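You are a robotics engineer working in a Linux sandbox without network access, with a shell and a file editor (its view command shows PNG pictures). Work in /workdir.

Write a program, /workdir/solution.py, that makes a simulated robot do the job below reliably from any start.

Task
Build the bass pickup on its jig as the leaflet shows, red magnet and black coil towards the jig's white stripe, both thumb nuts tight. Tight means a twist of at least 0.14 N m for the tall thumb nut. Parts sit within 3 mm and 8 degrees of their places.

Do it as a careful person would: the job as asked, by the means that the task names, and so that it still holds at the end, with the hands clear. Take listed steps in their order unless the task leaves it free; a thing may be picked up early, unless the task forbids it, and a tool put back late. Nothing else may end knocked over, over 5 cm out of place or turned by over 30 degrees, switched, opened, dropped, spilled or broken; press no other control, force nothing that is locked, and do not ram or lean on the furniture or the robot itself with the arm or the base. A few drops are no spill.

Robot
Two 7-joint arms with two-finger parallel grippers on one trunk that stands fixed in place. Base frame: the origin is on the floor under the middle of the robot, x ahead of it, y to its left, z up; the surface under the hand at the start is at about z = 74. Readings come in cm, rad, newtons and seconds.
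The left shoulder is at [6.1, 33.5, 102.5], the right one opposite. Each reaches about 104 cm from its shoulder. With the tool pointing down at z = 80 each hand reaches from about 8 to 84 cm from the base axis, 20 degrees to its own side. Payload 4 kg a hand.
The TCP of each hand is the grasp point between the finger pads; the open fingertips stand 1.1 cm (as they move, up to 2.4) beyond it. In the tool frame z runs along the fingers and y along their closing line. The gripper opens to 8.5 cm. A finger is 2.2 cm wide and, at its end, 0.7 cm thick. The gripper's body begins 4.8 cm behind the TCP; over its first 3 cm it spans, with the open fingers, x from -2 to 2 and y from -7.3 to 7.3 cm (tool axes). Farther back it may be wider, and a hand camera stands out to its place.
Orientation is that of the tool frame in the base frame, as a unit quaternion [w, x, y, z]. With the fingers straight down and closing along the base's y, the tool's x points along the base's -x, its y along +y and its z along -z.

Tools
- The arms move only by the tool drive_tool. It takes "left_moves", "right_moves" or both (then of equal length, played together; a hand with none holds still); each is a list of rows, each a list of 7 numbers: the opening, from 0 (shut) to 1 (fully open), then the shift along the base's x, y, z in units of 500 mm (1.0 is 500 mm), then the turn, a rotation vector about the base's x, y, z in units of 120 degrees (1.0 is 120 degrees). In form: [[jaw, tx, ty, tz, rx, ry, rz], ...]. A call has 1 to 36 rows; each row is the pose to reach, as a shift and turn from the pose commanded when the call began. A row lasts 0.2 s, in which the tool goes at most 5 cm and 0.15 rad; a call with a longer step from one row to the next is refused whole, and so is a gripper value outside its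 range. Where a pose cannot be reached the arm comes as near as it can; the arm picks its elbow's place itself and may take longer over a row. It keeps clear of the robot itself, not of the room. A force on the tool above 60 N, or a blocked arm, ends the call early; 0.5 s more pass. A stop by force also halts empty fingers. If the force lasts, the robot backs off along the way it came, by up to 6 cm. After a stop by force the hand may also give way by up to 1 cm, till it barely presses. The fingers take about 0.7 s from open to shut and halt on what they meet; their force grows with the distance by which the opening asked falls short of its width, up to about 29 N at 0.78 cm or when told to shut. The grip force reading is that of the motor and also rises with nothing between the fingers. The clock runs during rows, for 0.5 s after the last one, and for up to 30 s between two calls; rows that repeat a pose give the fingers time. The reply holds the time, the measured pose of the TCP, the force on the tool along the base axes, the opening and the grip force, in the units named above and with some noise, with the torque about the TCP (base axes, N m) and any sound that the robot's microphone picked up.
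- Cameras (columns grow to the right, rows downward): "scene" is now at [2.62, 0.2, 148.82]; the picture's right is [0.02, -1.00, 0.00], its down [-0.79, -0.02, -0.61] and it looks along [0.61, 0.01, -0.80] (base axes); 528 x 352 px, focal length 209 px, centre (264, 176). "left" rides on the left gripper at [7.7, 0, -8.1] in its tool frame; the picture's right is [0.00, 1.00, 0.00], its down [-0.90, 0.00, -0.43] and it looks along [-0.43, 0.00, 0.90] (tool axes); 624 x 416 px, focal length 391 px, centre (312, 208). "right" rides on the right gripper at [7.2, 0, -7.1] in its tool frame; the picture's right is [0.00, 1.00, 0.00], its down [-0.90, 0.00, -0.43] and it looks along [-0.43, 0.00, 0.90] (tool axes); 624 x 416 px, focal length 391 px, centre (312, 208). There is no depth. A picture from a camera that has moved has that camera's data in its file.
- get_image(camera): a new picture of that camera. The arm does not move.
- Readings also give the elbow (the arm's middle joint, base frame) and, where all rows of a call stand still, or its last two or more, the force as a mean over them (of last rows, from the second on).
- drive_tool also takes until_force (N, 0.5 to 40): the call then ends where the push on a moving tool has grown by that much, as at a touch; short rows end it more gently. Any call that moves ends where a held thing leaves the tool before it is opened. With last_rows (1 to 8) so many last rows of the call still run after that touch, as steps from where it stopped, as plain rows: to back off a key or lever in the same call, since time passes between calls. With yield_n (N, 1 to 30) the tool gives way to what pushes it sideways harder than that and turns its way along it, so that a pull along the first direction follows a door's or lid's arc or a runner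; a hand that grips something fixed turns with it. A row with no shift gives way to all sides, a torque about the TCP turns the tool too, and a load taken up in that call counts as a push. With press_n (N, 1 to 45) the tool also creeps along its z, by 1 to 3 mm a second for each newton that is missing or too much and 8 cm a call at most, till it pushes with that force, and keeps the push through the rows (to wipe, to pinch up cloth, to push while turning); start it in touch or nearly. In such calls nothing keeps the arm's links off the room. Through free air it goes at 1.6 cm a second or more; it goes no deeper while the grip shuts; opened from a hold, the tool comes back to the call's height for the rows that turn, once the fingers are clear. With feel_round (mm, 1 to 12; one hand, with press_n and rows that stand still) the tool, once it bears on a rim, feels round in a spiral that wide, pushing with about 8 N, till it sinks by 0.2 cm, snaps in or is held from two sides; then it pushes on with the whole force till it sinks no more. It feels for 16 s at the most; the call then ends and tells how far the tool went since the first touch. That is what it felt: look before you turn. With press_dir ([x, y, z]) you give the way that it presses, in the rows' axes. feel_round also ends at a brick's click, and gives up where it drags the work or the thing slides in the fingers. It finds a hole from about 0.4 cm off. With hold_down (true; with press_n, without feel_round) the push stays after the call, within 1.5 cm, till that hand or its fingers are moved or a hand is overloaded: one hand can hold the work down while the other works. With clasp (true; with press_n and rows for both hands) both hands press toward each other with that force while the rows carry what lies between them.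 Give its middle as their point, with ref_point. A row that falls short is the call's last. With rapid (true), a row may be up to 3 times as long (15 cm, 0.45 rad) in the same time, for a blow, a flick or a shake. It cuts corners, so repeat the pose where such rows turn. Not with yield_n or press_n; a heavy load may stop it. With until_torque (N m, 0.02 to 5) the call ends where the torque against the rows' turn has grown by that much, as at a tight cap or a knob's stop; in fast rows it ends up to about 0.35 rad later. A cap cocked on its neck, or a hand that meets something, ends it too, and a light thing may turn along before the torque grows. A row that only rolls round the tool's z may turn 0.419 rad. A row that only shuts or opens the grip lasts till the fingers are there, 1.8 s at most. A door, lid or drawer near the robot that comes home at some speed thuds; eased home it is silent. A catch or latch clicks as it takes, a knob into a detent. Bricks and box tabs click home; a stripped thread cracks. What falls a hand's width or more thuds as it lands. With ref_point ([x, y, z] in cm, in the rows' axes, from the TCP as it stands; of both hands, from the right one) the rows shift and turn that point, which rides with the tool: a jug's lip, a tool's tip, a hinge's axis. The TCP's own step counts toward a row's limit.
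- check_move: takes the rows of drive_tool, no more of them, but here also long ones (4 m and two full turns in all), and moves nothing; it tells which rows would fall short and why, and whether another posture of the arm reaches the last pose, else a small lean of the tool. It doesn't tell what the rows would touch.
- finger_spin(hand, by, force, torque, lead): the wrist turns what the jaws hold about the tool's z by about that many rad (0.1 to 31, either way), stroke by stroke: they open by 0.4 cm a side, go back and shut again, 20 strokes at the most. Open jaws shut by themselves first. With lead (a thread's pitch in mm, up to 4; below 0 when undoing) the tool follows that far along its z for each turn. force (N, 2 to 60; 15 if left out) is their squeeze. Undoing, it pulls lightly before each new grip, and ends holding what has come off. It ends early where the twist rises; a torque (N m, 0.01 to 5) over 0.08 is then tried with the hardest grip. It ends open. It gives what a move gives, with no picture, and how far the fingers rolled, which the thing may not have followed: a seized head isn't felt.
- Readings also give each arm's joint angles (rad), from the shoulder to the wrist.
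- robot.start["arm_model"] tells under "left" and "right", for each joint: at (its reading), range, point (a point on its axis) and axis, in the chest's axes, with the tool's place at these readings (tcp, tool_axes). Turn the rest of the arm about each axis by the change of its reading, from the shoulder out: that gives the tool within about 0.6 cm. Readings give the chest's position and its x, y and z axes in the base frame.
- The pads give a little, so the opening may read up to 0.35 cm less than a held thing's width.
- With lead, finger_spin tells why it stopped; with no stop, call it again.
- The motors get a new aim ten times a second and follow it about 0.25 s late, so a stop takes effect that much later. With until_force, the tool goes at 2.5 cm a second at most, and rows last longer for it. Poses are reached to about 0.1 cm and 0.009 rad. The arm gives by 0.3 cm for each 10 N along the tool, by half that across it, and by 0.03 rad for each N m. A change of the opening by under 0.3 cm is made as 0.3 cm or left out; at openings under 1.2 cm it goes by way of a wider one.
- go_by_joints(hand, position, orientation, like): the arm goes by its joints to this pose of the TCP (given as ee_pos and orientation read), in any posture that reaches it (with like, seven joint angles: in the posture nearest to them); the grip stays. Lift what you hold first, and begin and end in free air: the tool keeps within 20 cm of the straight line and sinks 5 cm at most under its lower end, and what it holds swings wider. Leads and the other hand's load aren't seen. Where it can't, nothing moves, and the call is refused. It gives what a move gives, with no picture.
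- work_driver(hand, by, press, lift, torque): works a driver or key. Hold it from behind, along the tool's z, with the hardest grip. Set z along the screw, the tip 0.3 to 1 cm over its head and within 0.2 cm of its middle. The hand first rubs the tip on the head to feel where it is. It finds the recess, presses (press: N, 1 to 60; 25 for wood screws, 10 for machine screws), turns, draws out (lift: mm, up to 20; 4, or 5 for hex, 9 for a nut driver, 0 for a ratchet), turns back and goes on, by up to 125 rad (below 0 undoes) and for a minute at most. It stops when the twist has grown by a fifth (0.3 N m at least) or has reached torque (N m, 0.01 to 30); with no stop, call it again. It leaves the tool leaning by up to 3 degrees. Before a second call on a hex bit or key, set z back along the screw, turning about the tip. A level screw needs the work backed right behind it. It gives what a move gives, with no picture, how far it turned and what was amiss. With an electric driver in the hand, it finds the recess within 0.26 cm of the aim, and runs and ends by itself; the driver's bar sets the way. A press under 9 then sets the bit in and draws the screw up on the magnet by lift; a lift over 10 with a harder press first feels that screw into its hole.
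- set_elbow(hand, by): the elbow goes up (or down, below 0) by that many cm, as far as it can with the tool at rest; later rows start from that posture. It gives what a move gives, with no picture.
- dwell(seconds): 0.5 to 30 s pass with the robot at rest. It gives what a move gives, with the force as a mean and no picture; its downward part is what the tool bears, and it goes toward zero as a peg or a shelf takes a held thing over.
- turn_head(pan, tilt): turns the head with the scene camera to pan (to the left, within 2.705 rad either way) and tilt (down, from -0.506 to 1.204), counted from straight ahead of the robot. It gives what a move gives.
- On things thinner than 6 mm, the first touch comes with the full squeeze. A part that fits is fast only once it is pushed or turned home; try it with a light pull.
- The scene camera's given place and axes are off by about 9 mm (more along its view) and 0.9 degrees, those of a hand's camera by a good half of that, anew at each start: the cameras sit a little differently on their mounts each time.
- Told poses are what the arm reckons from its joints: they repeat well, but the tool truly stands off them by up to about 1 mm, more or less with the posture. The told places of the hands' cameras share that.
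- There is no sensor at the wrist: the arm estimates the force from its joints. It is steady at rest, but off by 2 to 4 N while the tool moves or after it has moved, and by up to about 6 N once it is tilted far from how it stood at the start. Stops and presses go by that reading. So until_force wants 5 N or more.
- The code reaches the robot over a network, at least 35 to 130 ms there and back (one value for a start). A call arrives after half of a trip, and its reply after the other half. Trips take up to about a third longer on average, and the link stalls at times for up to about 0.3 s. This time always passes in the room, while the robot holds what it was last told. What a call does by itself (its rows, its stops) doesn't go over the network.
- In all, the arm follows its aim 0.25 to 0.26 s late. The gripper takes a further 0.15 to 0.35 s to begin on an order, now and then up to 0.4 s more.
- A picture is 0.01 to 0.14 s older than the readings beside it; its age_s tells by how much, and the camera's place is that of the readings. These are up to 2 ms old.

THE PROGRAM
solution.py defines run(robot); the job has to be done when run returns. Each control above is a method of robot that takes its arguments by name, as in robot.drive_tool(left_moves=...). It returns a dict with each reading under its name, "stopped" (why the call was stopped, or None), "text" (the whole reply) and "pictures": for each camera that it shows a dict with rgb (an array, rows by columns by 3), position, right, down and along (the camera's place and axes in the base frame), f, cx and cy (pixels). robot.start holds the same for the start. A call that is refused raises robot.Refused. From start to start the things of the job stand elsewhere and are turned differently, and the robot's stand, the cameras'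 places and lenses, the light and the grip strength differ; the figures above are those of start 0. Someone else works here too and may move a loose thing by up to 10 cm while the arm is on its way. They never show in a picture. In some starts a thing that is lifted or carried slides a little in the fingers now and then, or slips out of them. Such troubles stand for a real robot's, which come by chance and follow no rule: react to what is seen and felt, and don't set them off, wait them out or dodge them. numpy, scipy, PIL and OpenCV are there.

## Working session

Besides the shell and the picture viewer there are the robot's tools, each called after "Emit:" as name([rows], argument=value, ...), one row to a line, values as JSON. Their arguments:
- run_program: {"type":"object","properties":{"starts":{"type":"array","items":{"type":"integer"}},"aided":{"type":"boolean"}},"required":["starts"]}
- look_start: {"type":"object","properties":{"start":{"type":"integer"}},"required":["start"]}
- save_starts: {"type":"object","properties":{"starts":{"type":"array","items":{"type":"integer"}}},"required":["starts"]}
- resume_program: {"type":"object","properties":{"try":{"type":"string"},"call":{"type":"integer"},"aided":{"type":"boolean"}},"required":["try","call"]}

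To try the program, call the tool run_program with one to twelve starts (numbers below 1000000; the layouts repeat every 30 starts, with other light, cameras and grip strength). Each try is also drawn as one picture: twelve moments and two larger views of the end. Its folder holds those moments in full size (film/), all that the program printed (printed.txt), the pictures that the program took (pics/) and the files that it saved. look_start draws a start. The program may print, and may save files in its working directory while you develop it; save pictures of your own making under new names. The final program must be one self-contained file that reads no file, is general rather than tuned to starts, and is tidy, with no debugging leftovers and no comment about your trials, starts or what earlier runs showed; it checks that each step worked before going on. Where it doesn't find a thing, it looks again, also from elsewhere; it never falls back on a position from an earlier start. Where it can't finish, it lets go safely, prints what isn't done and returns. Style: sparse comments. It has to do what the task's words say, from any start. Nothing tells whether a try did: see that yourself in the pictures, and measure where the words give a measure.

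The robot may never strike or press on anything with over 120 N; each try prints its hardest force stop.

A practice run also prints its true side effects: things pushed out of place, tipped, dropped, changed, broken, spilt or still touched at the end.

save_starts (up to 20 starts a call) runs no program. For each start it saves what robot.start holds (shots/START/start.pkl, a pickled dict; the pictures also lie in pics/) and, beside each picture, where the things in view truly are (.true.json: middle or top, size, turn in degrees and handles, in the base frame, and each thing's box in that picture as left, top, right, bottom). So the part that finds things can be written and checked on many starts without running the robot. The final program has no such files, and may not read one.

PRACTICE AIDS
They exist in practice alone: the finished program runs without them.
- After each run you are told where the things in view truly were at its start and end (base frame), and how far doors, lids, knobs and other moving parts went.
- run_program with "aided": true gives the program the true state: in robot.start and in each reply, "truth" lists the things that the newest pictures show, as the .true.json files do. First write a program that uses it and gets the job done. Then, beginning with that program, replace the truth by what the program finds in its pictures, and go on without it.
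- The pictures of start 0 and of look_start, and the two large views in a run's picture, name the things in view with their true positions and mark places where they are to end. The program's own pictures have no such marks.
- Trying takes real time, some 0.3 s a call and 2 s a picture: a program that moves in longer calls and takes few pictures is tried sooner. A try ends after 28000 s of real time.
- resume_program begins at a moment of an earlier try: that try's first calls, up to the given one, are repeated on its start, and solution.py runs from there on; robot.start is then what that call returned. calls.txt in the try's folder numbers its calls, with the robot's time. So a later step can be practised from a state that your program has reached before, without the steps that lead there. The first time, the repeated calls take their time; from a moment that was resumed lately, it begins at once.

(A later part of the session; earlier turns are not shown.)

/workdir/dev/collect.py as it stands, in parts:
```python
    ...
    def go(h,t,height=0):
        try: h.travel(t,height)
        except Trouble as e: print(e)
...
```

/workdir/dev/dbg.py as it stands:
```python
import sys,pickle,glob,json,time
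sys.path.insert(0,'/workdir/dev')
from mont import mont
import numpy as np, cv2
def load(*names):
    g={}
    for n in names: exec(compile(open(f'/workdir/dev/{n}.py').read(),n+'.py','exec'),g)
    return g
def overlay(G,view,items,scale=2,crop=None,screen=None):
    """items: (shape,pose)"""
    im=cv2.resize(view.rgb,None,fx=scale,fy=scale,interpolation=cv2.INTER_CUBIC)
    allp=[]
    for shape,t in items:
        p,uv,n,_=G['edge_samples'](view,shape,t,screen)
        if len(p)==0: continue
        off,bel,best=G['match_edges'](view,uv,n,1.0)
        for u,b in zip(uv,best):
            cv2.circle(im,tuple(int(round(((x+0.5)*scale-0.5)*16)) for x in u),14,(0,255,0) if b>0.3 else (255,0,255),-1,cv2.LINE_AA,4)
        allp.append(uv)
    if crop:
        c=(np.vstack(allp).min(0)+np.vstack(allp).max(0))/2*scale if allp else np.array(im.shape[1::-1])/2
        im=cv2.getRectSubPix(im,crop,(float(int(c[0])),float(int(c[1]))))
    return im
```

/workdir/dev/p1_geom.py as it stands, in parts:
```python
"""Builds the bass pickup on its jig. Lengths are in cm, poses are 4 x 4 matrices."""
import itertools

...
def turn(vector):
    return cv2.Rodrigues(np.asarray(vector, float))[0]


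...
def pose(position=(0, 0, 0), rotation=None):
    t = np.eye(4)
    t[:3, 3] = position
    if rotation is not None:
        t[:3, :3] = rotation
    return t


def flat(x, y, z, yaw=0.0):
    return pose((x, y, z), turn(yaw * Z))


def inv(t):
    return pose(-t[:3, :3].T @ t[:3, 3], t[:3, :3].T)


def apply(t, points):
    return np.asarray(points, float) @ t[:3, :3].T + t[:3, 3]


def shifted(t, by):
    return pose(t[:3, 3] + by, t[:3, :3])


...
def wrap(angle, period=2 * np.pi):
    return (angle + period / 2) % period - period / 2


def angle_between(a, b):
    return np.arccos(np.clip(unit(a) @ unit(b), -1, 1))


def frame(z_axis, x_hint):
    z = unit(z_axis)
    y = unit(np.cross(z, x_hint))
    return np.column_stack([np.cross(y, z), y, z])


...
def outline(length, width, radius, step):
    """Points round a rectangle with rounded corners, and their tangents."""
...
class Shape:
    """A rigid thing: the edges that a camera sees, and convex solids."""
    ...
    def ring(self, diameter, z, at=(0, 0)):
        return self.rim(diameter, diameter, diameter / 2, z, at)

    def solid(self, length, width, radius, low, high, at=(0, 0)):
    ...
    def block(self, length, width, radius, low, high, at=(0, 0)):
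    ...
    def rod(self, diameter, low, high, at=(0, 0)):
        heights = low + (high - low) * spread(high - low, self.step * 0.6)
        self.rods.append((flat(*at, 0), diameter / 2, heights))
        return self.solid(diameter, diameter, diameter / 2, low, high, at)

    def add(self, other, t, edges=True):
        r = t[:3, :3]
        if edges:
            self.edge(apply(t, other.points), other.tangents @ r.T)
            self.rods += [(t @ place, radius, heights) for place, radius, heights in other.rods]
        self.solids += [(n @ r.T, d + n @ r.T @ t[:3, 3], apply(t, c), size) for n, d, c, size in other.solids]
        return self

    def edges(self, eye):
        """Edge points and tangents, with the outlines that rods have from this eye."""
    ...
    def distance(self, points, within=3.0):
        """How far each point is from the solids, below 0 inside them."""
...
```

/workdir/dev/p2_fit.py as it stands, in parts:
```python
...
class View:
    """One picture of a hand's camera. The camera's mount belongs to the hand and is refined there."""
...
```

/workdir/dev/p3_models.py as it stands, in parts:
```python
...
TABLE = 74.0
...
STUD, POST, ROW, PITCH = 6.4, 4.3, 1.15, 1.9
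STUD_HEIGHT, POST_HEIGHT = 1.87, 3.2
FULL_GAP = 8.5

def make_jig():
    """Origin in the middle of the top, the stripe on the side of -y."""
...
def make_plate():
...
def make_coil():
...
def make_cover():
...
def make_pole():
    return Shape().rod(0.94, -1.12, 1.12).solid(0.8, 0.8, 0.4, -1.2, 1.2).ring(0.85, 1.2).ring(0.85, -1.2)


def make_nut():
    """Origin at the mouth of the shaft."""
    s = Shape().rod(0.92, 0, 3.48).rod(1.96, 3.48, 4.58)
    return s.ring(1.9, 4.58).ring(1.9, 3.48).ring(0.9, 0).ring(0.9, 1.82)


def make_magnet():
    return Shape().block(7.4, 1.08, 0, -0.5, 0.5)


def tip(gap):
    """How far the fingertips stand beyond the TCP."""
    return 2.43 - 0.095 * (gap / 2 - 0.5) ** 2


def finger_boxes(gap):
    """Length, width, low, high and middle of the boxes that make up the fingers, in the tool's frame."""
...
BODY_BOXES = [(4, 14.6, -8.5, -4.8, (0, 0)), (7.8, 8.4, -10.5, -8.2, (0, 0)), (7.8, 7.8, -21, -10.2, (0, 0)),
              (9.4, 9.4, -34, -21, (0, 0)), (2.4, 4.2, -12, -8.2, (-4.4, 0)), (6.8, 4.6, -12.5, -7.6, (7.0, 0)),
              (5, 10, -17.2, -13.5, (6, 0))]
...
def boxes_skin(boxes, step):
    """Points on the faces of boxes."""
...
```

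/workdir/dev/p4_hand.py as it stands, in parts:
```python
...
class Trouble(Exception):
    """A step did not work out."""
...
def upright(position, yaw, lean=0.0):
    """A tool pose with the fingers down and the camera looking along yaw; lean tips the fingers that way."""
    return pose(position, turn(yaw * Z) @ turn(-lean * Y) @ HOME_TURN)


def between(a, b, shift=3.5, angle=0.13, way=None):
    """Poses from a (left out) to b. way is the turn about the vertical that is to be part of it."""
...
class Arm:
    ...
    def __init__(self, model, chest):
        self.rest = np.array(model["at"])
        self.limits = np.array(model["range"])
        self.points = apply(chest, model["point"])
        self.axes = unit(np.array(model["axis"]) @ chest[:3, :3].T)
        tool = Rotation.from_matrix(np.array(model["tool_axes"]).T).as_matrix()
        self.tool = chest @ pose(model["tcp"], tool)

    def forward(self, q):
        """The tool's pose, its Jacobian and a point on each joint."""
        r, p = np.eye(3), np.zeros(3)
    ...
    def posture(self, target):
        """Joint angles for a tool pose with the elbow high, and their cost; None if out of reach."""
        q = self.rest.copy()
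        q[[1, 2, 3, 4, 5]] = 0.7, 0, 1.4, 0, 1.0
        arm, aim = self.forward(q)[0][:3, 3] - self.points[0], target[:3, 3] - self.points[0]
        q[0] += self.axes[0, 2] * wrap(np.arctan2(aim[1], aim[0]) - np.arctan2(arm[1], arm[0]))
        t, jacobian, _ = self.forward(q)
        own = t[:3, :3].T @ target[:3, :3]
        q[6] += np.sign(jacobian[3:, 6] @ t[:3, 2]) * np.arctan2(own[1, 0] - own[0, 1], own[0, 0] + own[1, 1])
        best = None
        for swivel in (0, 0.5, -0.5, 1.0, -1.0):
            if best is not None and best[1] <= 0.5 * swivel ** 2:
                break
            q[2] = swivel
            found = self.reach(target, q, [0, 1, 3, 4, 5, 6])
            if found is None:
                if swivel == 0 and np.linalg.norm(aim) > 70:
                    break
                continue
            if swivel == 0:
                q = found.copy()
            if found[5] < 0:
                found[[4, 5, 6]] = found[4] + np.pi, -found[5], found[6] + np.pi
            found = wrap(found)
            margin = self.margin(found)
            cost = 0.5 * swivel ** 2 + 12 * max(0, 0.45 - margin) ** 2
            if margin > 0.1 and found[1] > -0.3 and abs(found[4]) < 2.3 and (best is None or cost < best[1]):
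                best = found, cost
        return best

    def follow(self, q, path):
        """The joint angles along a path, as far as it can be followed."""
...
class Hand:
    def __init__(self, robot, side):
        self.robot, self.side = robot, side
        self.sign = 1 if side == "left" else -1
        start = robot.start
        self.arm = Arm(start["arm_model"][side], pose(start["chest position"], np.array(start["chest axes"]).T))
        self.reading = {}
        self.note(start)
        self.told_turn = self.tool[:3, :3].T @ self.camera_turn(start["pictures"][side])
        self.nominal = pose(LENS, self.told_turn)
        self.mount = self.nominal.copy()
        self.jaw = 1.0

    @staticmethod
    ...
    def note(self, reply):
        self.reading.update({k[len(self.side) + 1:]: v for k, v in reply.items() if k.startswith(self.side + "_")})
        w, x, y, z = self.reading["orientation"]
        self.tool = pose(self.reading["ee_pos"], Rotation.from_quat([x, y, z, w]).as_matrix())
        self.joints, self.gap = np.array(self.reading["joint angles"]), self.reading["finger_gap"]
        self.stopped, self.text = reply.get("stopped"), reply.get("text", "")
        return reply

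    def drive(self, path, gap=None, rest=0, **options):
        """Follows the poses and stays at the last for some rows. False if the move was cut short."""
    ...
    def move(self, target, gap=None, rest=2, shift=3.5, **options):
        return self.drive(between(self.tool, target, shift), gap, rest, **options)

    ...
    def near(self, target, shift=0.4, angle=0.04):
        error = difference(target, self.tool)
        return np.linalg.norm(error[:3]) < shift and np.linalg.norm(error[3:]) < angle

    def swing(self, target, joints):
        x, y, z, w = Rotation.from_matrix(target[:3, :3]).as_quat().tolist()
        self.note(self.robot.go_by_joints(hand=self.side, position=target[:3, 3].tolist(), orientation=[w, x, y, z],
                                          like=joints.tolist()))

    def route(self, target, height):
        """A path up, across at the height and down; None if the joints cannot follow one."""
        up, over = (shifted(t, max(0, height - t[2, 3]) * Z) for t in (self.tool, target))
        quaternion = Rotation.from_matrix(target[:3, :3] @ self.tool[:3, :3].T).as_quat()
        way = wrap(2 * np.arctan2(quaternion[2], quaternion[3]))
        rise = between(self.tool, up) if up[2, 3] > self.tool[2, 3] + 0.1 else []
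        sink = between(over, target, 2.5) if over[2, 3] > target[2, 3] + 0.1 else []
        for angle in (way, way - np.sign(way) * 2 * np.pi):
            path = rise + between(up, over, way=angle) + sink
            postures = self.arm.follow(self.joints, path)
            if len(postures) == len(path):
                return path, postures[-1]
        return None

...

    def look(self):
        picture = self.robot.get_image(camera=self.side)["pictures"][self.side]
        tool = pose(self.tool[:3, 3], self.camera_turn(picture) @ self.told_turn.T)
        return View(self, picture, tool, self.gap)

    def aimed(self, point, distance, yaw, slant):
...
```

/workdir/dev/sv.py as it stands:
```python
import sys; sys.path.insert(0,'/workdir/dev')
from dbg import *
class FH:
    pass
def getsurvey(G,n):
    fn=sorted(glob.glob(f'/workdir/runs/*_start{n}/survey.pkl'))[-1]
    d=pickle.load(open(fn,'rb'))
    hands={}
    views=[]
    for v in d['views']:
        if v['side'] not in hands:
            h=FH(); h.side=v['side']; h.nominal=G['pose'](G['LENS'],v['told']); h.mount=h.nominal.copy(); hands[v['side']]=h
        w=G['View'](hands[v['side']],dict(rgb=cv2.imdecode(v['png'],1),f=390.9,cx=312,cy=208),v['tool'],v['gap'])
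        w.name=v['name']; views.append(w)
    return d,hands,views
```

View /tmp/s5.png

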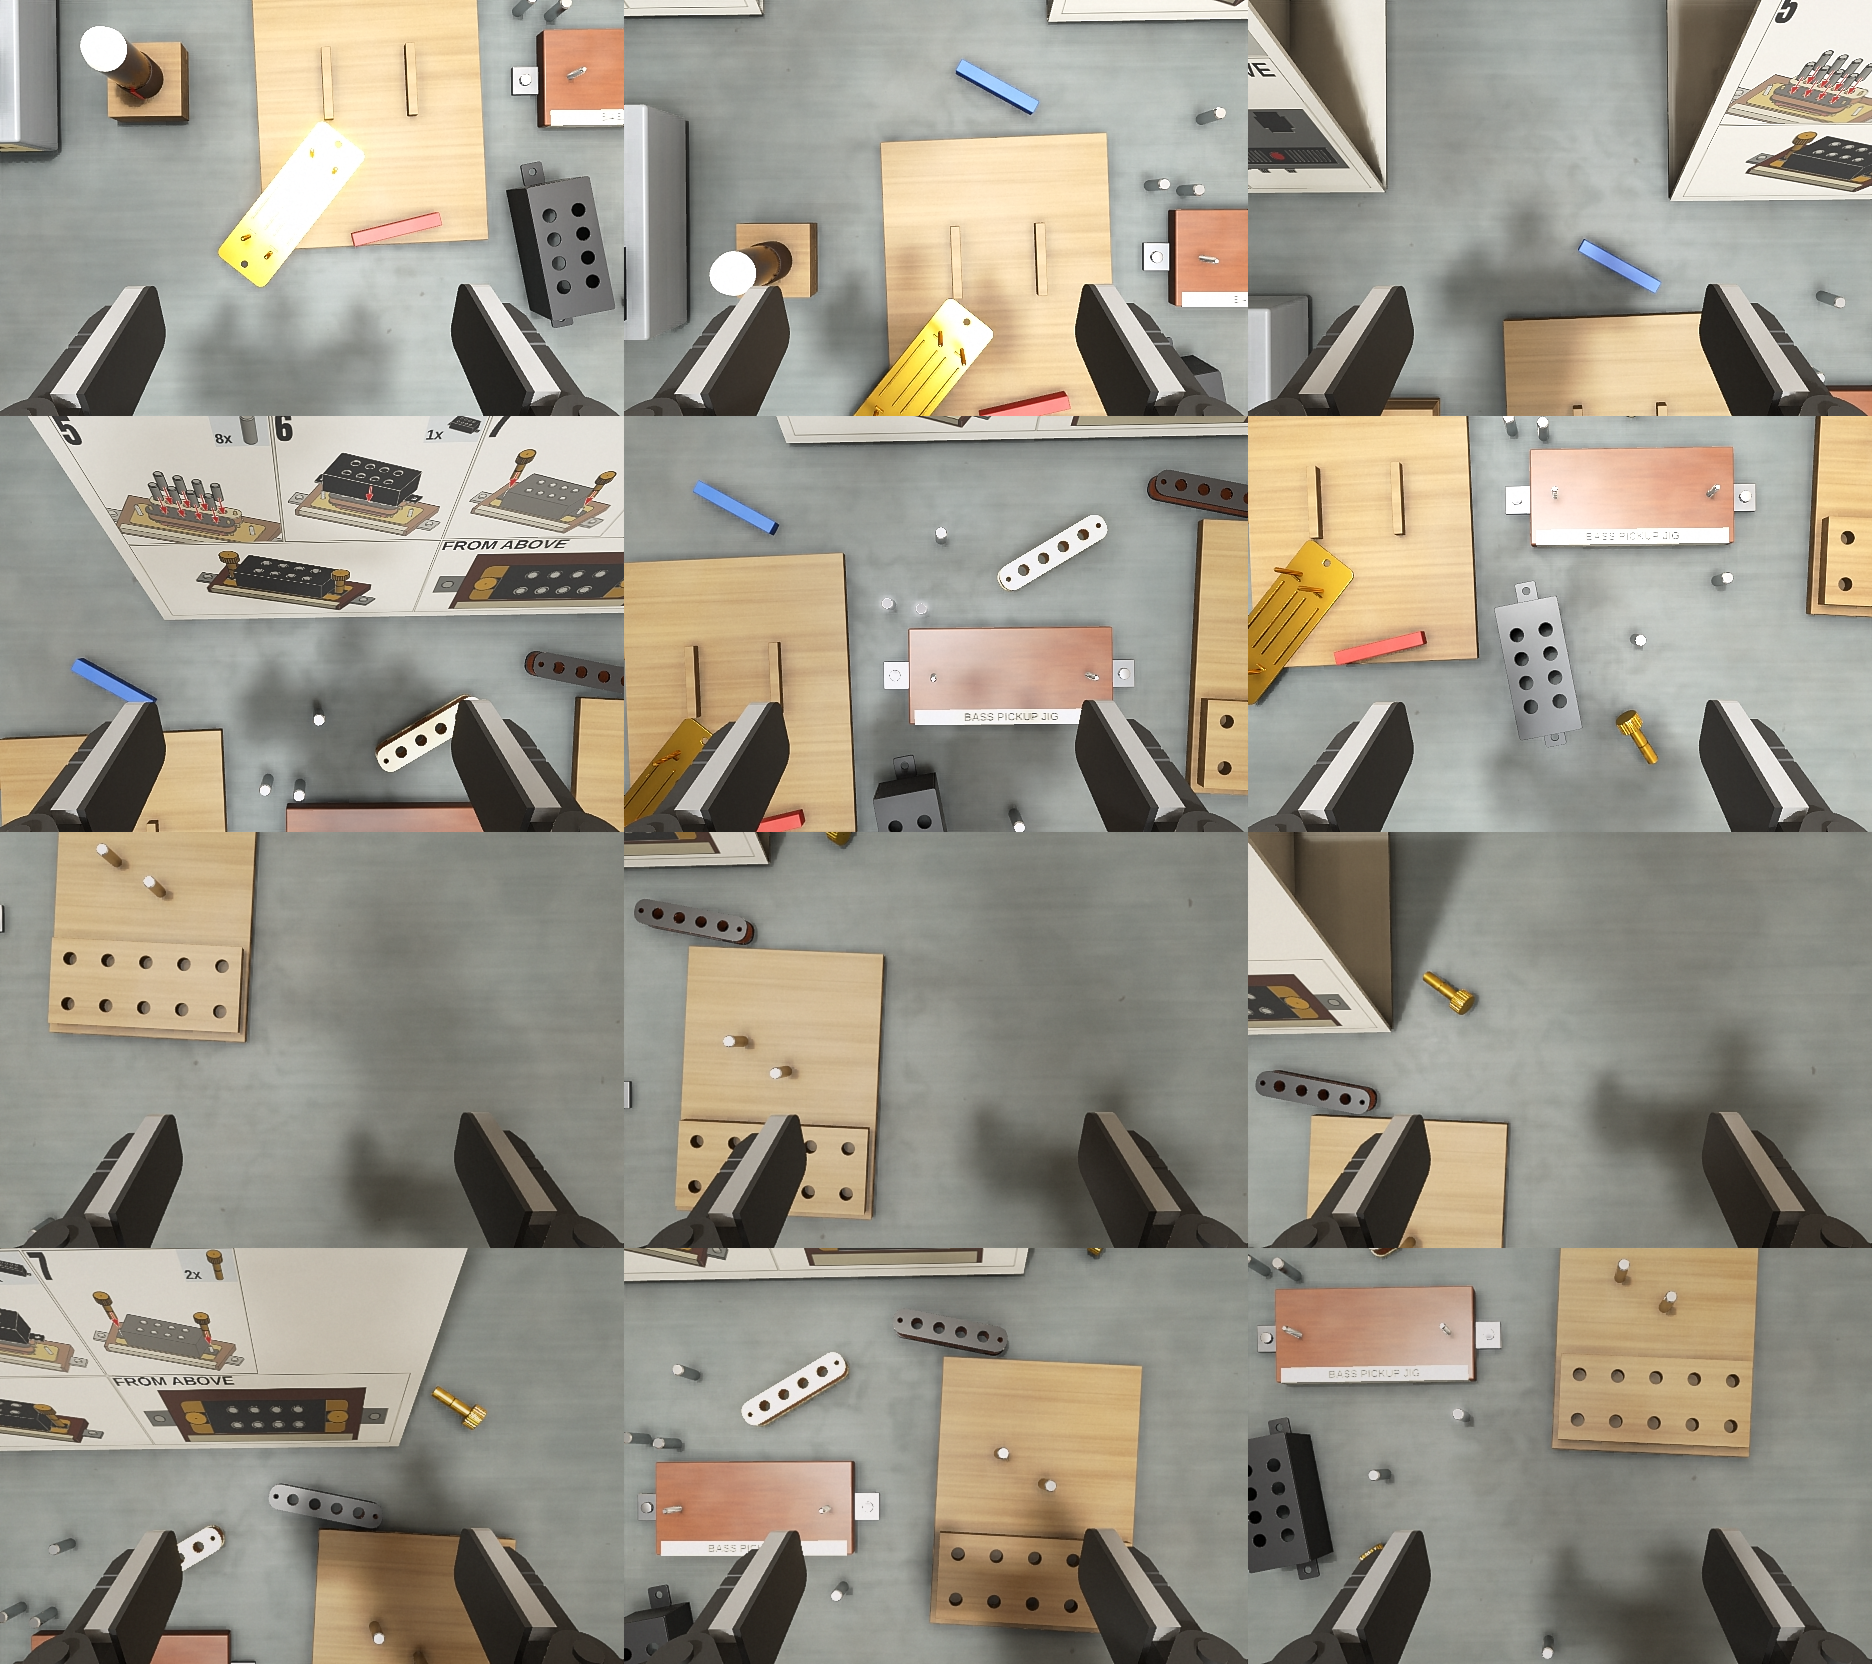

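```bash
cd /workdir
python3 - <<'E'
import re
s=open('/workdir/dev/p3_models.py').read()
s=s.replace('''    return Shape().rod(0.94, -1.12, 1.12).solid(0.8, 0.8, 0.4, -1.2, 1.2).ring(0.85, 1.2).ring(0.85, -1.2)''',
'''    return Shape().rod(0.94, 0.08, 2.32).solid(0.8, 0.8, 0.4, 0, 2.4).ring(0.85, 2.4).ring(0.85, 0)''')
s=s.replace('block(7.4, 1.08, 0, -0.5, 0.5)','block(7.4, 1.08, 0, 0, 1.0)')
s=s.replace('''    """Origin at the mouth of the shaft."""\n''','')
open('/workdir/dev/p3_models.py','w').write(s)
E
cat > dev/p5_kinds.py <<'E'


# ---------------------------------------------------------------- how the parts lie and are held

class Hold:
    """A tool pose in the frame of a lie."""

    def __init__(self, width, level, low, along, lean, yaw, cost):
        self.width, self.lean, self.cost = width, lean, cost
        tool = upright((0, 0, 0), 0, lean)
        pad = apply(tool, [(x, 0, tip(width) - z) for x in np.linspace(-1.1, 1.1, 23) for z in np.linspace(0, 3.7, 38)])
        rise = low - pad[:, 2].min()
        touching = pad[np.argsort(np.abs(pad[:, 2] + rise - level))[:12]]
        self.tool = flat(along, 0, rise, yaw) @ shifted(tool, -touching[:, 0].mean() * X)


def holds(width, level, lows, alongs, leans=(0, 10, 20, 30), yaws=(0,)):
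    """Holds that press at the height level, with the fingertips down to one of the lows; the first are preferred."""
    found = []
    for (rank, low), along, lean, yaw in itertools.product(enumerate(lows), alongs, {*leans, *np.negative(leans)}, yaws):
        cost = 0.6 * rank + 0.25 * abs(abs(along) - abs(alongs[0])) + 0.05 * abs(abs(lean) - leans[0])
        found.append(Hold(width, level, low, along, np.radians(lean), yaw, cost))
    return sorted(found, key=lambda hold: hold.cost)


class Lie:
    """A way in which a part rests, in a level frame on its support. rest is the upright part's pose in it."""

    def __init__(self, shape, spins, top, holds=(), turning_holds=(), rest=np.eye(4), rolls=False):
        self.shape = Shape().add(shape, rest)
        self.twins = [flat(0, 0, 0, 2 * np.pi * k / spins) for k in range(spins)]
        self.top, self.holds, self.turning_holds, self.rest, self.rolls = top, holds, turning_holds, rest, rolls
        self.outline = self.shape.edges(1000 * Z)[0]
        self.length = np.ptp(self.outline[:, 0])


class Kind:
    """entry is the height over its seat at which a part first meets the work; drop, from how high it may be let go."""

    def __init__(self, name, count, entry, drop, *lies):
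        self.name, self.count, self.entry, self.drop, self.lies = name, count, entry, drop, lies
        self.upright = lies[0]


class Thing:
    def __init__(self, kind, lie, t):
        self.kind, self.lie, self.pose = kind, lie, t
        self.placed = False

    @property
    def position(self):
        return self.pose[:3, 3]


def magnet_kind(name):
    shape = make_magnet()
    upright_lie = Lie(shape, 2, 1.0, holds(1.08, 0.8, (0.4, 0.2, 0.55), (0, 1.2, -1.2, 2.4, -2.4)))
    on_side = Lie(shape, 2, 1.08, holds(1.0, 0.8, (0.3, 0.55), (0, 1.2, -1.2, 2.4, -2.4)),
                  holds(7.4, 0.6, (0.12,), (0,), (50, 54), (np.pi / 2,)), pose((0, 0.5, 0.54), turn(np.pi / 2 * X)))
    return Kind(name, 1, 0.3, 0.45, upright_lie, on_side)


def coil_kind(name):
    return Kind(name, 1, POST_HEIGHT - 1.15, 1.3, Lie(make_coil(), 2, 1.4, holds(2.15, 1.1, (0.5, 0.8), (0, 1.5, -1.5, 2.8, -2.8))))


JIG = Kind("jig", 1, 0, 0, Lie(make_jig(), 1, 0.0))
PLATE = Kind("base plate", 1, STUD_HEIGHT, 0.3, Lie(make_plate(), 2, 0.15, holds(2.68, 2.0, (0.6, 1.3), (POST, -POST))))
RED, BLUE = magnet_kind("red magnet"), magnet_kind("blue magnet")
BLACK, CREAM = coil_kind("black coil"), coil_kind("cream coil")
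COVER = Kind("cover", 1, 2.4, 0.3, Lie(make_cover(), 2, 3.28, holds(5.0, 2.4, (1.2, 2.0), (0, 1.5, -1.5, 3, -3))))
POLE = Kind("pole piece", 8, 1.4, 0.7, Lie(make_pole(), 24, 2.4, holds(0.94, 2.1, (1.5,), (0,), (0, 10, 20))),
            Lie(make_pole(), 2, 0.6, holds(0.94, 0.47, (0.12,), (0, 0.6, -0.6)),
                holds(0.94, 0.47, (0.1,), (0.55, -0.55), (48, 52)), pose((-1.2, 0, 0.47), turn(np.pi / 2 * Y)), True))
NUT = Kind("thumb nut", 2, STUD_HEIGHT - 0.33, 0, Lie(make_nut(), 24, 4.58, holds(1.96, 4.1, (3.5,), (0,), (0,))),
           Lie(make_nut(), 1, 0.9, holds(1.96, 1.05, (0.25, 0.6), (1.7, 2.3), yaws=(0, np.pi)),
               holds(1.96, 1.05, (0.2,), (1.7,), (42, 48, 36), (0, np.pi)), pose((-2.3, 0, 0.455), turn(1.422 * Y)), True))
PARTS = (PLATE, RED, BLUE, BLACK, CREAM, POLE, COVER, NUT)
E
cat > /tmp/a.py <<'E'
import sys; sys.path.insert(0,'/workdir/dev')
from sv import *
t=time.time()
G=load('p1_geom','p2_fit','p3_models','p4_hand','p5_kinds'); print(time.time()-t)
np.set_printoptions(precision=2,suppress=True)
for k in G['PARTS']:
    print(k.name,[(len(l.holds),len(l.turning_holds),round(l.length,1)) for l in k.lies])
for h in G['POLE'].lies[1].turning_holds+G['NUT'].lies[1].turning_holds[:4]+G['RED'].lies[1].turning_holds: print(h.lean,h.tool[:3,3],h.tool[:3,2],h.tool[:3,0])
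print(G['NUT'].lies[1].outline.min(0),G['NUT'].lies[1].outline.max(0))
E
python3 /tmp/a.py
```

```text
1.0076849460601807
base plate [(28, 0, np.float64(14.4))]
red magnet [(105, 0, np.float64(7.4)), (70, 4, np.float64(7.4))]
blue magnet [(105, 0, np.float64(7.4)), (70, 4, np.float64(7.4))]
black coil [(70, 0, np.float64(9.8))]
cream coil [(70, 0, np.float64(9.8))]
pole piece [(5, 0, np.float64(0.9)), (21, 8, np.float64(2.4))]
cover [(70, 0, np.float64(14.3))]
thumb nut [(1, 0, np.float64(1.9)), (56, 12, np.float64(4.7))]
0.8377580409572782 [-0.46  0.    2.54] [ 0.74  0.   -0.67] [-0.67  0.   -0.74]
-0.8377580409572782 [1.56 0.   2.54] [-0.74  0.   -0.67] [-0.67  0.    0.74]
0.8377580409572782 [-1.56  0.    2.54] [ 0.74  0.   -0.67] [-0.67  0.   -0.74]
-0.8377580409572782 [0.46 0.   2.54] [-0.74  0.   -0.67] [-0.67  0.    0.74]
-0.9075712110370514 [1.65 0.   2.46] [-0.79  0.   -0.62] [-0.62  0.    0.79]
0.9075712110370514 [-0.55  0.    2.46] [ 0.79  0.   -0.62] [-0.62  0.   -0.79]
-0.9075712110370514 [0.55 0.   2.46] [-0.79  0.   -0.62] [-0.62  0.    0.79]
0.9075712110370514 [-1.65  0.    2.46] [ 0.79  0.   -0.62] [-0.62  0.   -0.79]
0.7330382858376184 [0.78 0.   2.73] [ 0.67  0.   -0.74] [-0.74  0.   -0.67]
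0.7330382858376184 [ 2.62 -0.    2.73] [-0.67  0.   -0.74] [ 0.74 -0.   -0.67]
-0.7330382858376184 [2.62 0.   2.73] [-0.67  0.   -0.74] [-0.74  0.    0.67]
-0.7330382858376184 [0.78 0.   2.73] [ 0.67 -0.   -0.74] [ 0.74 -0.    0.67]
0.8726646259971648 [-0.   -0.31  1.9 ] [ 0.    0.77 -0.64] [-0.   -0.64 -0.77]
-0.8726646259971648 [0.   0.31 1.9 ] [-0.   -0.77 -0.64] [-0.   -0.64  0.77]
-0.9424777960769379 [0.   0.34 1.87] [-0.   -0.81 -0.59] [-0.   -0.59  0.81]
0.9424777960769379 [-0.   -0.34  1.87] [ 0.    0.81 -0.59] [-0.   -0.59 -0.81]
[-2.37 -0.98  0.02] [2.37 0.98 2.07]
```

```bash
cd /workdir; python3 - <<'E'
s=open('dev/p5_kinds.py').read()
s=s.replace("leans=(0, 10, 20, 30), yaws=(0,)","leans=(0, 10, -10, 20, -20, 30, -30), yaws=(0,)")
s=s.replace("alongs, {*leans, *np.negative(leans)}, yaws","alongs, leans, yaws")
s=s.replace("abs(abs(lean) - leans[0])","abs(abs(lean) - abs(leans[0]))")
s=s.replace("(50, 54), (np.pi / 2,)","(-50, -54), (-np.pi / 2,)")
s=s.replace("(0,), (0, 10, 20))","(0,), (0, 10, -10, 20, -20))")
s=s.replace("(0.55, -0.55), (48, 52)","(0.55,), (-48, -52)")
s=s.replace("(42, 48, 36), (0, np.pi))","(-44, -50, -38))")
open('dev/p5_kinds.py','w').write(s)

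s=open('dev/p4_hand.py').read()
s=s.replace('''        self.tool = chest @ pose(model["tcp"], tool)
''','''        self.tool = chest @ pose(model["tcp"], tool)
        self.shoulder, self.wrist = self.points[1], apply(inv(self.tool), self.points[5])
        self.span = np.linalg.norm(np.diff(self.points[[1, 3, 5]], axis=0), axis=1).sum()
''')
s=s.replace('''        q = self.rest.copy()
        q[[1, 2''','''        if np.linalg.norm(apply(target, self.wrist) - self.shoulder) > self.span:
            return None
        q = self.rest.copy()
        q[[1, 2''')
a=s.index('    def route('); b=s.index('    def look(')
s=s[:a]+'''    def route(self, target, free):
        """The lowest free path up, across and down, and the joints at its end; None if there is none to follow."""
        quaternion = Rotation.from_matrix(target[:3, :3] @ self.tool[:3, :3].T).as_quat()
        way = wrap(2 * np.arctan2(quaternion[2], quaternion[3]))
        for angle in (way, way - np.sign(way) * 2 * np.pi):
            for lift in (None, 0, 1.5, 3, 5, 8, 12):
                height = 0 if lift is None else max(self.tool[2, 3], target[2, 3]) + lift
                up, over = (shifted(t, max(0, height - t[2, 3]) * Z) for t in (self.tool, target))
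                if not all(free(t) for t in [up] + between(up, over, 1.8, 0.15, angle)):
                    continue
                rise = between(self.tool, up, 2.5) if up[2, 3] > self.tool[2, 3] + 0.1 else []
                sink = between(over, target, 2.0) if over[2, 3] > target[2, 3] + 0.1 else []
                path = rise + between(up, over, way=angle) + sink
                postures = self.arm.follow(self.joints, path)
                if len(postures) == len(path):
                    return path, postures[-1]
                break
        return None

    def travel(self, target, free, gap=None):
        """Takes the tool to a pose through the poses that count as free. A lost load ends the move."""
        goal = self.arm.posture(target)
        if goal is None:
            raise Trouble(f"the {self.side} arm cannot reach {target[:3, 3].round()}")
        route = self.route(target, free)
        if route is not None and np.abs(route[1] - goal[0]).max() < 1.0:
            self.carry(route[0], gap)
            if self.near(target):
                return
        middle = (self.tool[:3, 3] + target[:3, 3]) / 2
        clearing = np.array([np.clip(middle[0], 42, 52), np.clip(middle[1] * self.sign, -5, 25) * self.sign, TABLE + 19])
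        for leg in (pose(clearing, self.tool[:3, :3]), pose(clearing, target[:3, :3]), target):
            route = self.route(leg, free)
            posture = self.arm.posture(leg)
            if leg is not target and self.near(pose(clearing, self.tool[:3, :3]), 3) and posture is not None:
                if route is None or np.abs(route[1] - posture[0]).max() > 0.5:
                    self.swing(leg, posture[0])
                    continue
            if route is None:
                raise Trouble(f"the {self.side} arm finds no way to {target[:3, 3].round()}")
            self.carry(route[0], gap)
        if not self.near(target, 0.6, 0.06):
            raise Trouble(f"the {self.side} arm fell short of {target[:3, 3].round()}")

    def carry(self, path, gap=None, **options):
        self.drive(path, gap, rest=2, **options)
        if self.load is not None and self.gap < self.load.width - 0.45:
            raise Trouble(f"the {self.load.thing.kind.name} slipped out of the fingers")

'''+s[b:]
s=s.replace('''        self.jaw = 1.0
''','''        self.jaw, self.load = 1.0, None
''')
s=s.replace('''        self.note(self.robot.go_by_joints(hand=self.side, position=target[:3, 3].tolist(), orientation=[w, x, y, z],
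                                          like=joints.tolist()))
''','''        try:
            self.note(self.robot.go_by_joints(hand=self.side, position=target[:3, 3].tolist(),
                                              orientation=[w, x, y, z], like=joints.tolist()))
        except self.robot.Refused as refusal:
            raise Trouble(f"the {self.side} arm cannot change its posture: {refusal}") from None
''')
s=s.replace('''        return View(self, picture, tool, self.gap)
''','''        view = View(self, picture, tool, self.gap)
        if self.load is not None:
            view.held = Shape().add(self.load.thing.lie.shape, self.load.pose, edges=False)
        return view
''')
open('dev/p4_hand.py','w').write(s)
E
cat > dev/p7_plan.py <<'E'


# ---------------------------------------------------------------- planning

@functools.lru_cache(maxsize=None)
def hand_skin(gap):
    """Points on the hand, and the room that each of them wants."""
    boxes = finger_boxes(gap)
    parts = [(boxes_skin(boxes[0:2] + boxes[4:6], 0.35), 0.0), (boxes_skin(boxes[2:4] + boxes[6:8], 0.8), 0.4),
             (boxes_skin(BODY_BOXES, 1.4), 0.7)]
    return np.vstack([points for points, _ in parts]), np.concatenate([np.full(len(p), room) for p, room in parts])


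class Load:
    """A thing in the fingers, with its pose in the tool's frame."""

    def __init__(self, thing, t, width):
        self.thing, self.pose, self.width = thing, t, width


class Plan:
    def __init__(self, cost, hand, hold, twin, opening, goal, drop):
        self.cost, self.hand, self.hold, self.twin = cost, hand, hold, twin
        self.opening, self.goal, self.drop = opening, goal, drop


def cheapest(options, rate):
    """The best of (least cost, option) pairs. rate gives (further cost, detail), or None for a useless option."""
    best = None
    for least, option in sorted(options, key=lambda pair: pair[0]):
        if best is not None and best[0] <= least + 0.05:
            break
        rated = rate(option)
        if rated is not None and (best is None or least + rated[0] < best[0]):
            best = least + rated[0], option, rated[1]
    return best


class Room:
    """What is known of the table and of everything on it."""

    def __init__(self):
        self.table = TABLE
        self.boards, self.furniture = Shape(), Shape()
        self.jig = None
        self.things = []

    def solids(self, without=(), loose=True):
        s = Shape().add(self.furniture, np.eye(4), edges=False)
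        for thing in self.things + [self.jig] * (self.jig is not None):
            if thing not in without and (loose or thing.placed):
                s.add(thing.lie.shape, thing.pose, edges=False)
        return s

    def clearance(self, tool, gaps, solids):
        """How far the hand stays from the solids, and how far from the table and its boards."""
        beside = below = 2.0
        for gap in gaps:
            skin, room = hand_skin(round(gap, 1))
            points = apply(tool, skin)
            beside = min(beside, (solids.distance(points) - room).min())
            below = min(below, (np.minimum(points[:, 2] - self.table, self.boards.distance(points)) - room).min())
        return beside, below

    def free_for(self, hand, margin=0.6):
        """A test of whether the hand, and what it holds, can pass through a pose."""
        load = hand.load
        solids = self.solids([load.thing] if load else [])

        def free(tool):
            if min(self.clearance(tool, [hand.gap], solids)) < margin:
                return False
            if load is None:
                return True
            points = apply(tool @ load.pose, load.thing.lie.outline)
            return min(solids.distance(points).min(), self.boards.distance(points).min(),
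                       points[:, 2].min() - self.table) >= margin

        return free

    @staticmethod
    def twist(hand, tool):
        """The cost of having the camera anywhere but on the far side of the hand."""
        outward = (tool[:3, 3] - hand.arm.shoulder)[:2]
        return 0.05 * angle_between(outward, np.cross(tool[:3, 1], -Z)[:2]) ** 2

    def best_pick(self, hand, thing, hold, solids):
        def rate(twin):
            tool = thing.pose @ twin @ hold.tool
            posture = hand.arm.posture(tool)
            if posture is None or hand.arm.posture(shifted(tool, 5 * Z)) is None:
                return None
            best = None
            for side, extra in ((0.9, 0), (0.5, 0.3), (0.3, 0.8)):
                opening = min(hold.width + 2 * side, FULL_GAP)
                beside, below = self.clearance(tool, (opening, (opening + hold.width) / 2, hold.width), solids)
                cost = posture[1] + extra + 3 * max(0, 0.5 - beside)
                if beside > 0.05 and below > -0.03 and (best is None or cost < best[0]):
                    best = cost, opening
                if beside > 0.5 and below > -0.03:
                    break
            return best

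        return cheapest([(self.twist(hand, thing.pose @ twin @ hold.tool), twin) for twin in thing.lie.twins], rate)

    def best_place(self, hand, hold, goals, highest_drop, solids):
        def rate(goal):
            tool = goal @ hold.tool
            posture = hand.arm.posture(tool) if tool[2, 2] < -0.5 else None
            if posture is None or hand.arm.posture(shifted(tool, 5 * Z)) is None:
                return None
            for drop in np.arange(0, highest_drop + 0.01, 0.1):
                beside, below = self.clearance(shifted(tool, drop * Z), (hold.width, hold.width + RELEASE), solids)
                if beside > 0.08 and below > 0.05:
                    return posture[1] + 1.5 * drop, drop
            return None

        return cheapest([(cost + self.twist(hand, goal @ hold.tool), goal) for cost, goal in goals], rate)

    def plan(self, hands, thing, options, goals, highest_drop, loose=True):
        """The best way to take a thing to one of the (cost, pose) goals, or None."""
        solids = self.solids([thing], loose)

        def rate(option):
            hand, hold = option
            pick = self.best_pick(hand, thing, hold, solids)
            place = pick and self.best_place(hand, hold, goals, highest_drop, solids)
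            return place and (pick[0] + place[0], (*pick[1:], *place[1:]))

        best = cheapest([(hold.cost + 0.4 * (hand.side == "left"), (hand, hold)) for hand in hands for hold in options], rate)
        return best and Plan(best[0], *best[1], *best[2])

    def free_spots(self, thing, near, yaws, count=6):
        """(cost, pose) of bare places on the table near a point."""
        solids = self.solids([thing]).add(self.boards, np.eye(4), edges=False)
        grid = np.array(list(itertools.product(np.arange(30, 70, 2.5), np.arange(-60, 20, 2.5), [self.table + 0.4])))
        room = solids.distance(grid, 12.0) - thing.lie.length / 2
        costs = 0.03 * np.linalg.norm(grid[:, :2] - near, axis=1) + 0.25 * np.maximum(0, 7 - room)
        order = [i for i in np.argsort(costs) if room[i] > 2.5][:count * 4:4]
        return [(costs[i], flat(*grid[i, :2], self.table, yaw)) for i in order for yaw in yaws]
E
sed -i 's/^import itertools$/import functools\nimport itertools/' dev/p1_geom.py
sed -i 's/^FULL_GAP = 8.5/FULL_GAP, RELEASE = 8.5, 0.4/' dev/p3_models.py
python3 - <<'E'
import json,glob
seen={}
for f in glob.glob('/workdir/shots/*/pics/*.true.json'):
    for t in json.load(open(f)) if isinstance(json.load(open(f)),list) else json.load(open(f))['things']:
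        seen.setdefault(t['name'],t)
for k,v in seen.items(): print({a:b for a,b in v.items() if a!='box'})
E
```

```text
{'name': 'brass base plate', 'centre': [82.9, 21.3, 76.0], 'size': [14.4, 5.0, 3.2], 'yaw': 42.0, 'tilt': 3, 'foot_top_z': [74.0, 78.0]}
{'name': 'red bar magnet', 'centre': [47.0, 3.3, 74.5], 'size': [7.4, 1.1, 1.0], 'yaw': -112.0, 'tilt': 0, 'foot_top_z': [74.0, 75.0]}
{'name': 'black coil', 'centre': [70.2, -21.9, 75.1], 'size': [9.8, 2.1, 1.4], 'yaw': -19.0, 'tilt': 11, 'foot_top_z': [74.0, 76.3]}
{'name': 'pole piece', 'centre': [68.3, -40.6, 76.0], 'size': [1.0, 1.0, 2.4], 'yaw': -58.0, 'tilt': 0, 'foot_top_z': [74.8, 77.2]}
{'name': 'blue bar magnet', 'centre': [66.6, 19.4, 75.3], 'size': [7.4, 1.1, 1.0], 'yaw': -44.0, 'tilt': 0, 'foot_top_z': [74.8, 75.8]}
{'name': 'cream coil', 'centre': [74.2, -33.5, 75.5], 'size': [9.8, 2.1, 1.4], 'yaw': -54.0, 'tilt': 0, 'foot_top_z': [74.8, 76.2]}
{'name': 'pickup cover', 'centre': [51.6, 20.0, 76.2], 'size': [14.3, 5.0, 3.3], 'yaw': 112.0, 'tilt': 7, 'foot_top_z': [73.9, 78.6]}
{'name': 'tall thumb nut', 'centre': [70.9, -14.0, 74.8], 'size': [2.0, 2.0, 4.6], 'yaw': 59.0, 'tilt': 82, 'foot_top_z': [73.5, 76.1]}
{'name': 'pole piece board', 'centre': [63.6, -32.5, 74.8], 'size': [17.0, 23.0, 1.7], 'yaw': -90.0, 'tilt': 0, 'foot_top_z': [74.0, 75.7]}
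{'name': 'cover board', 'centre': [58.1, 11.5, 74.7], 'size': [19.0, 24.0, 1.5], 'yaw': -90.0, 'tilt': 0, 'foot_top_z': [74.0, 75.5]}
{'name': 'burnt valve', 'centre': [56.6, 35.5, 79.1], 'size': [3.2, 3.2, 8.5], 'yaw': -90.0, 'tilt': 0, 'foot_top_z': [74.8, 83.3]}
```

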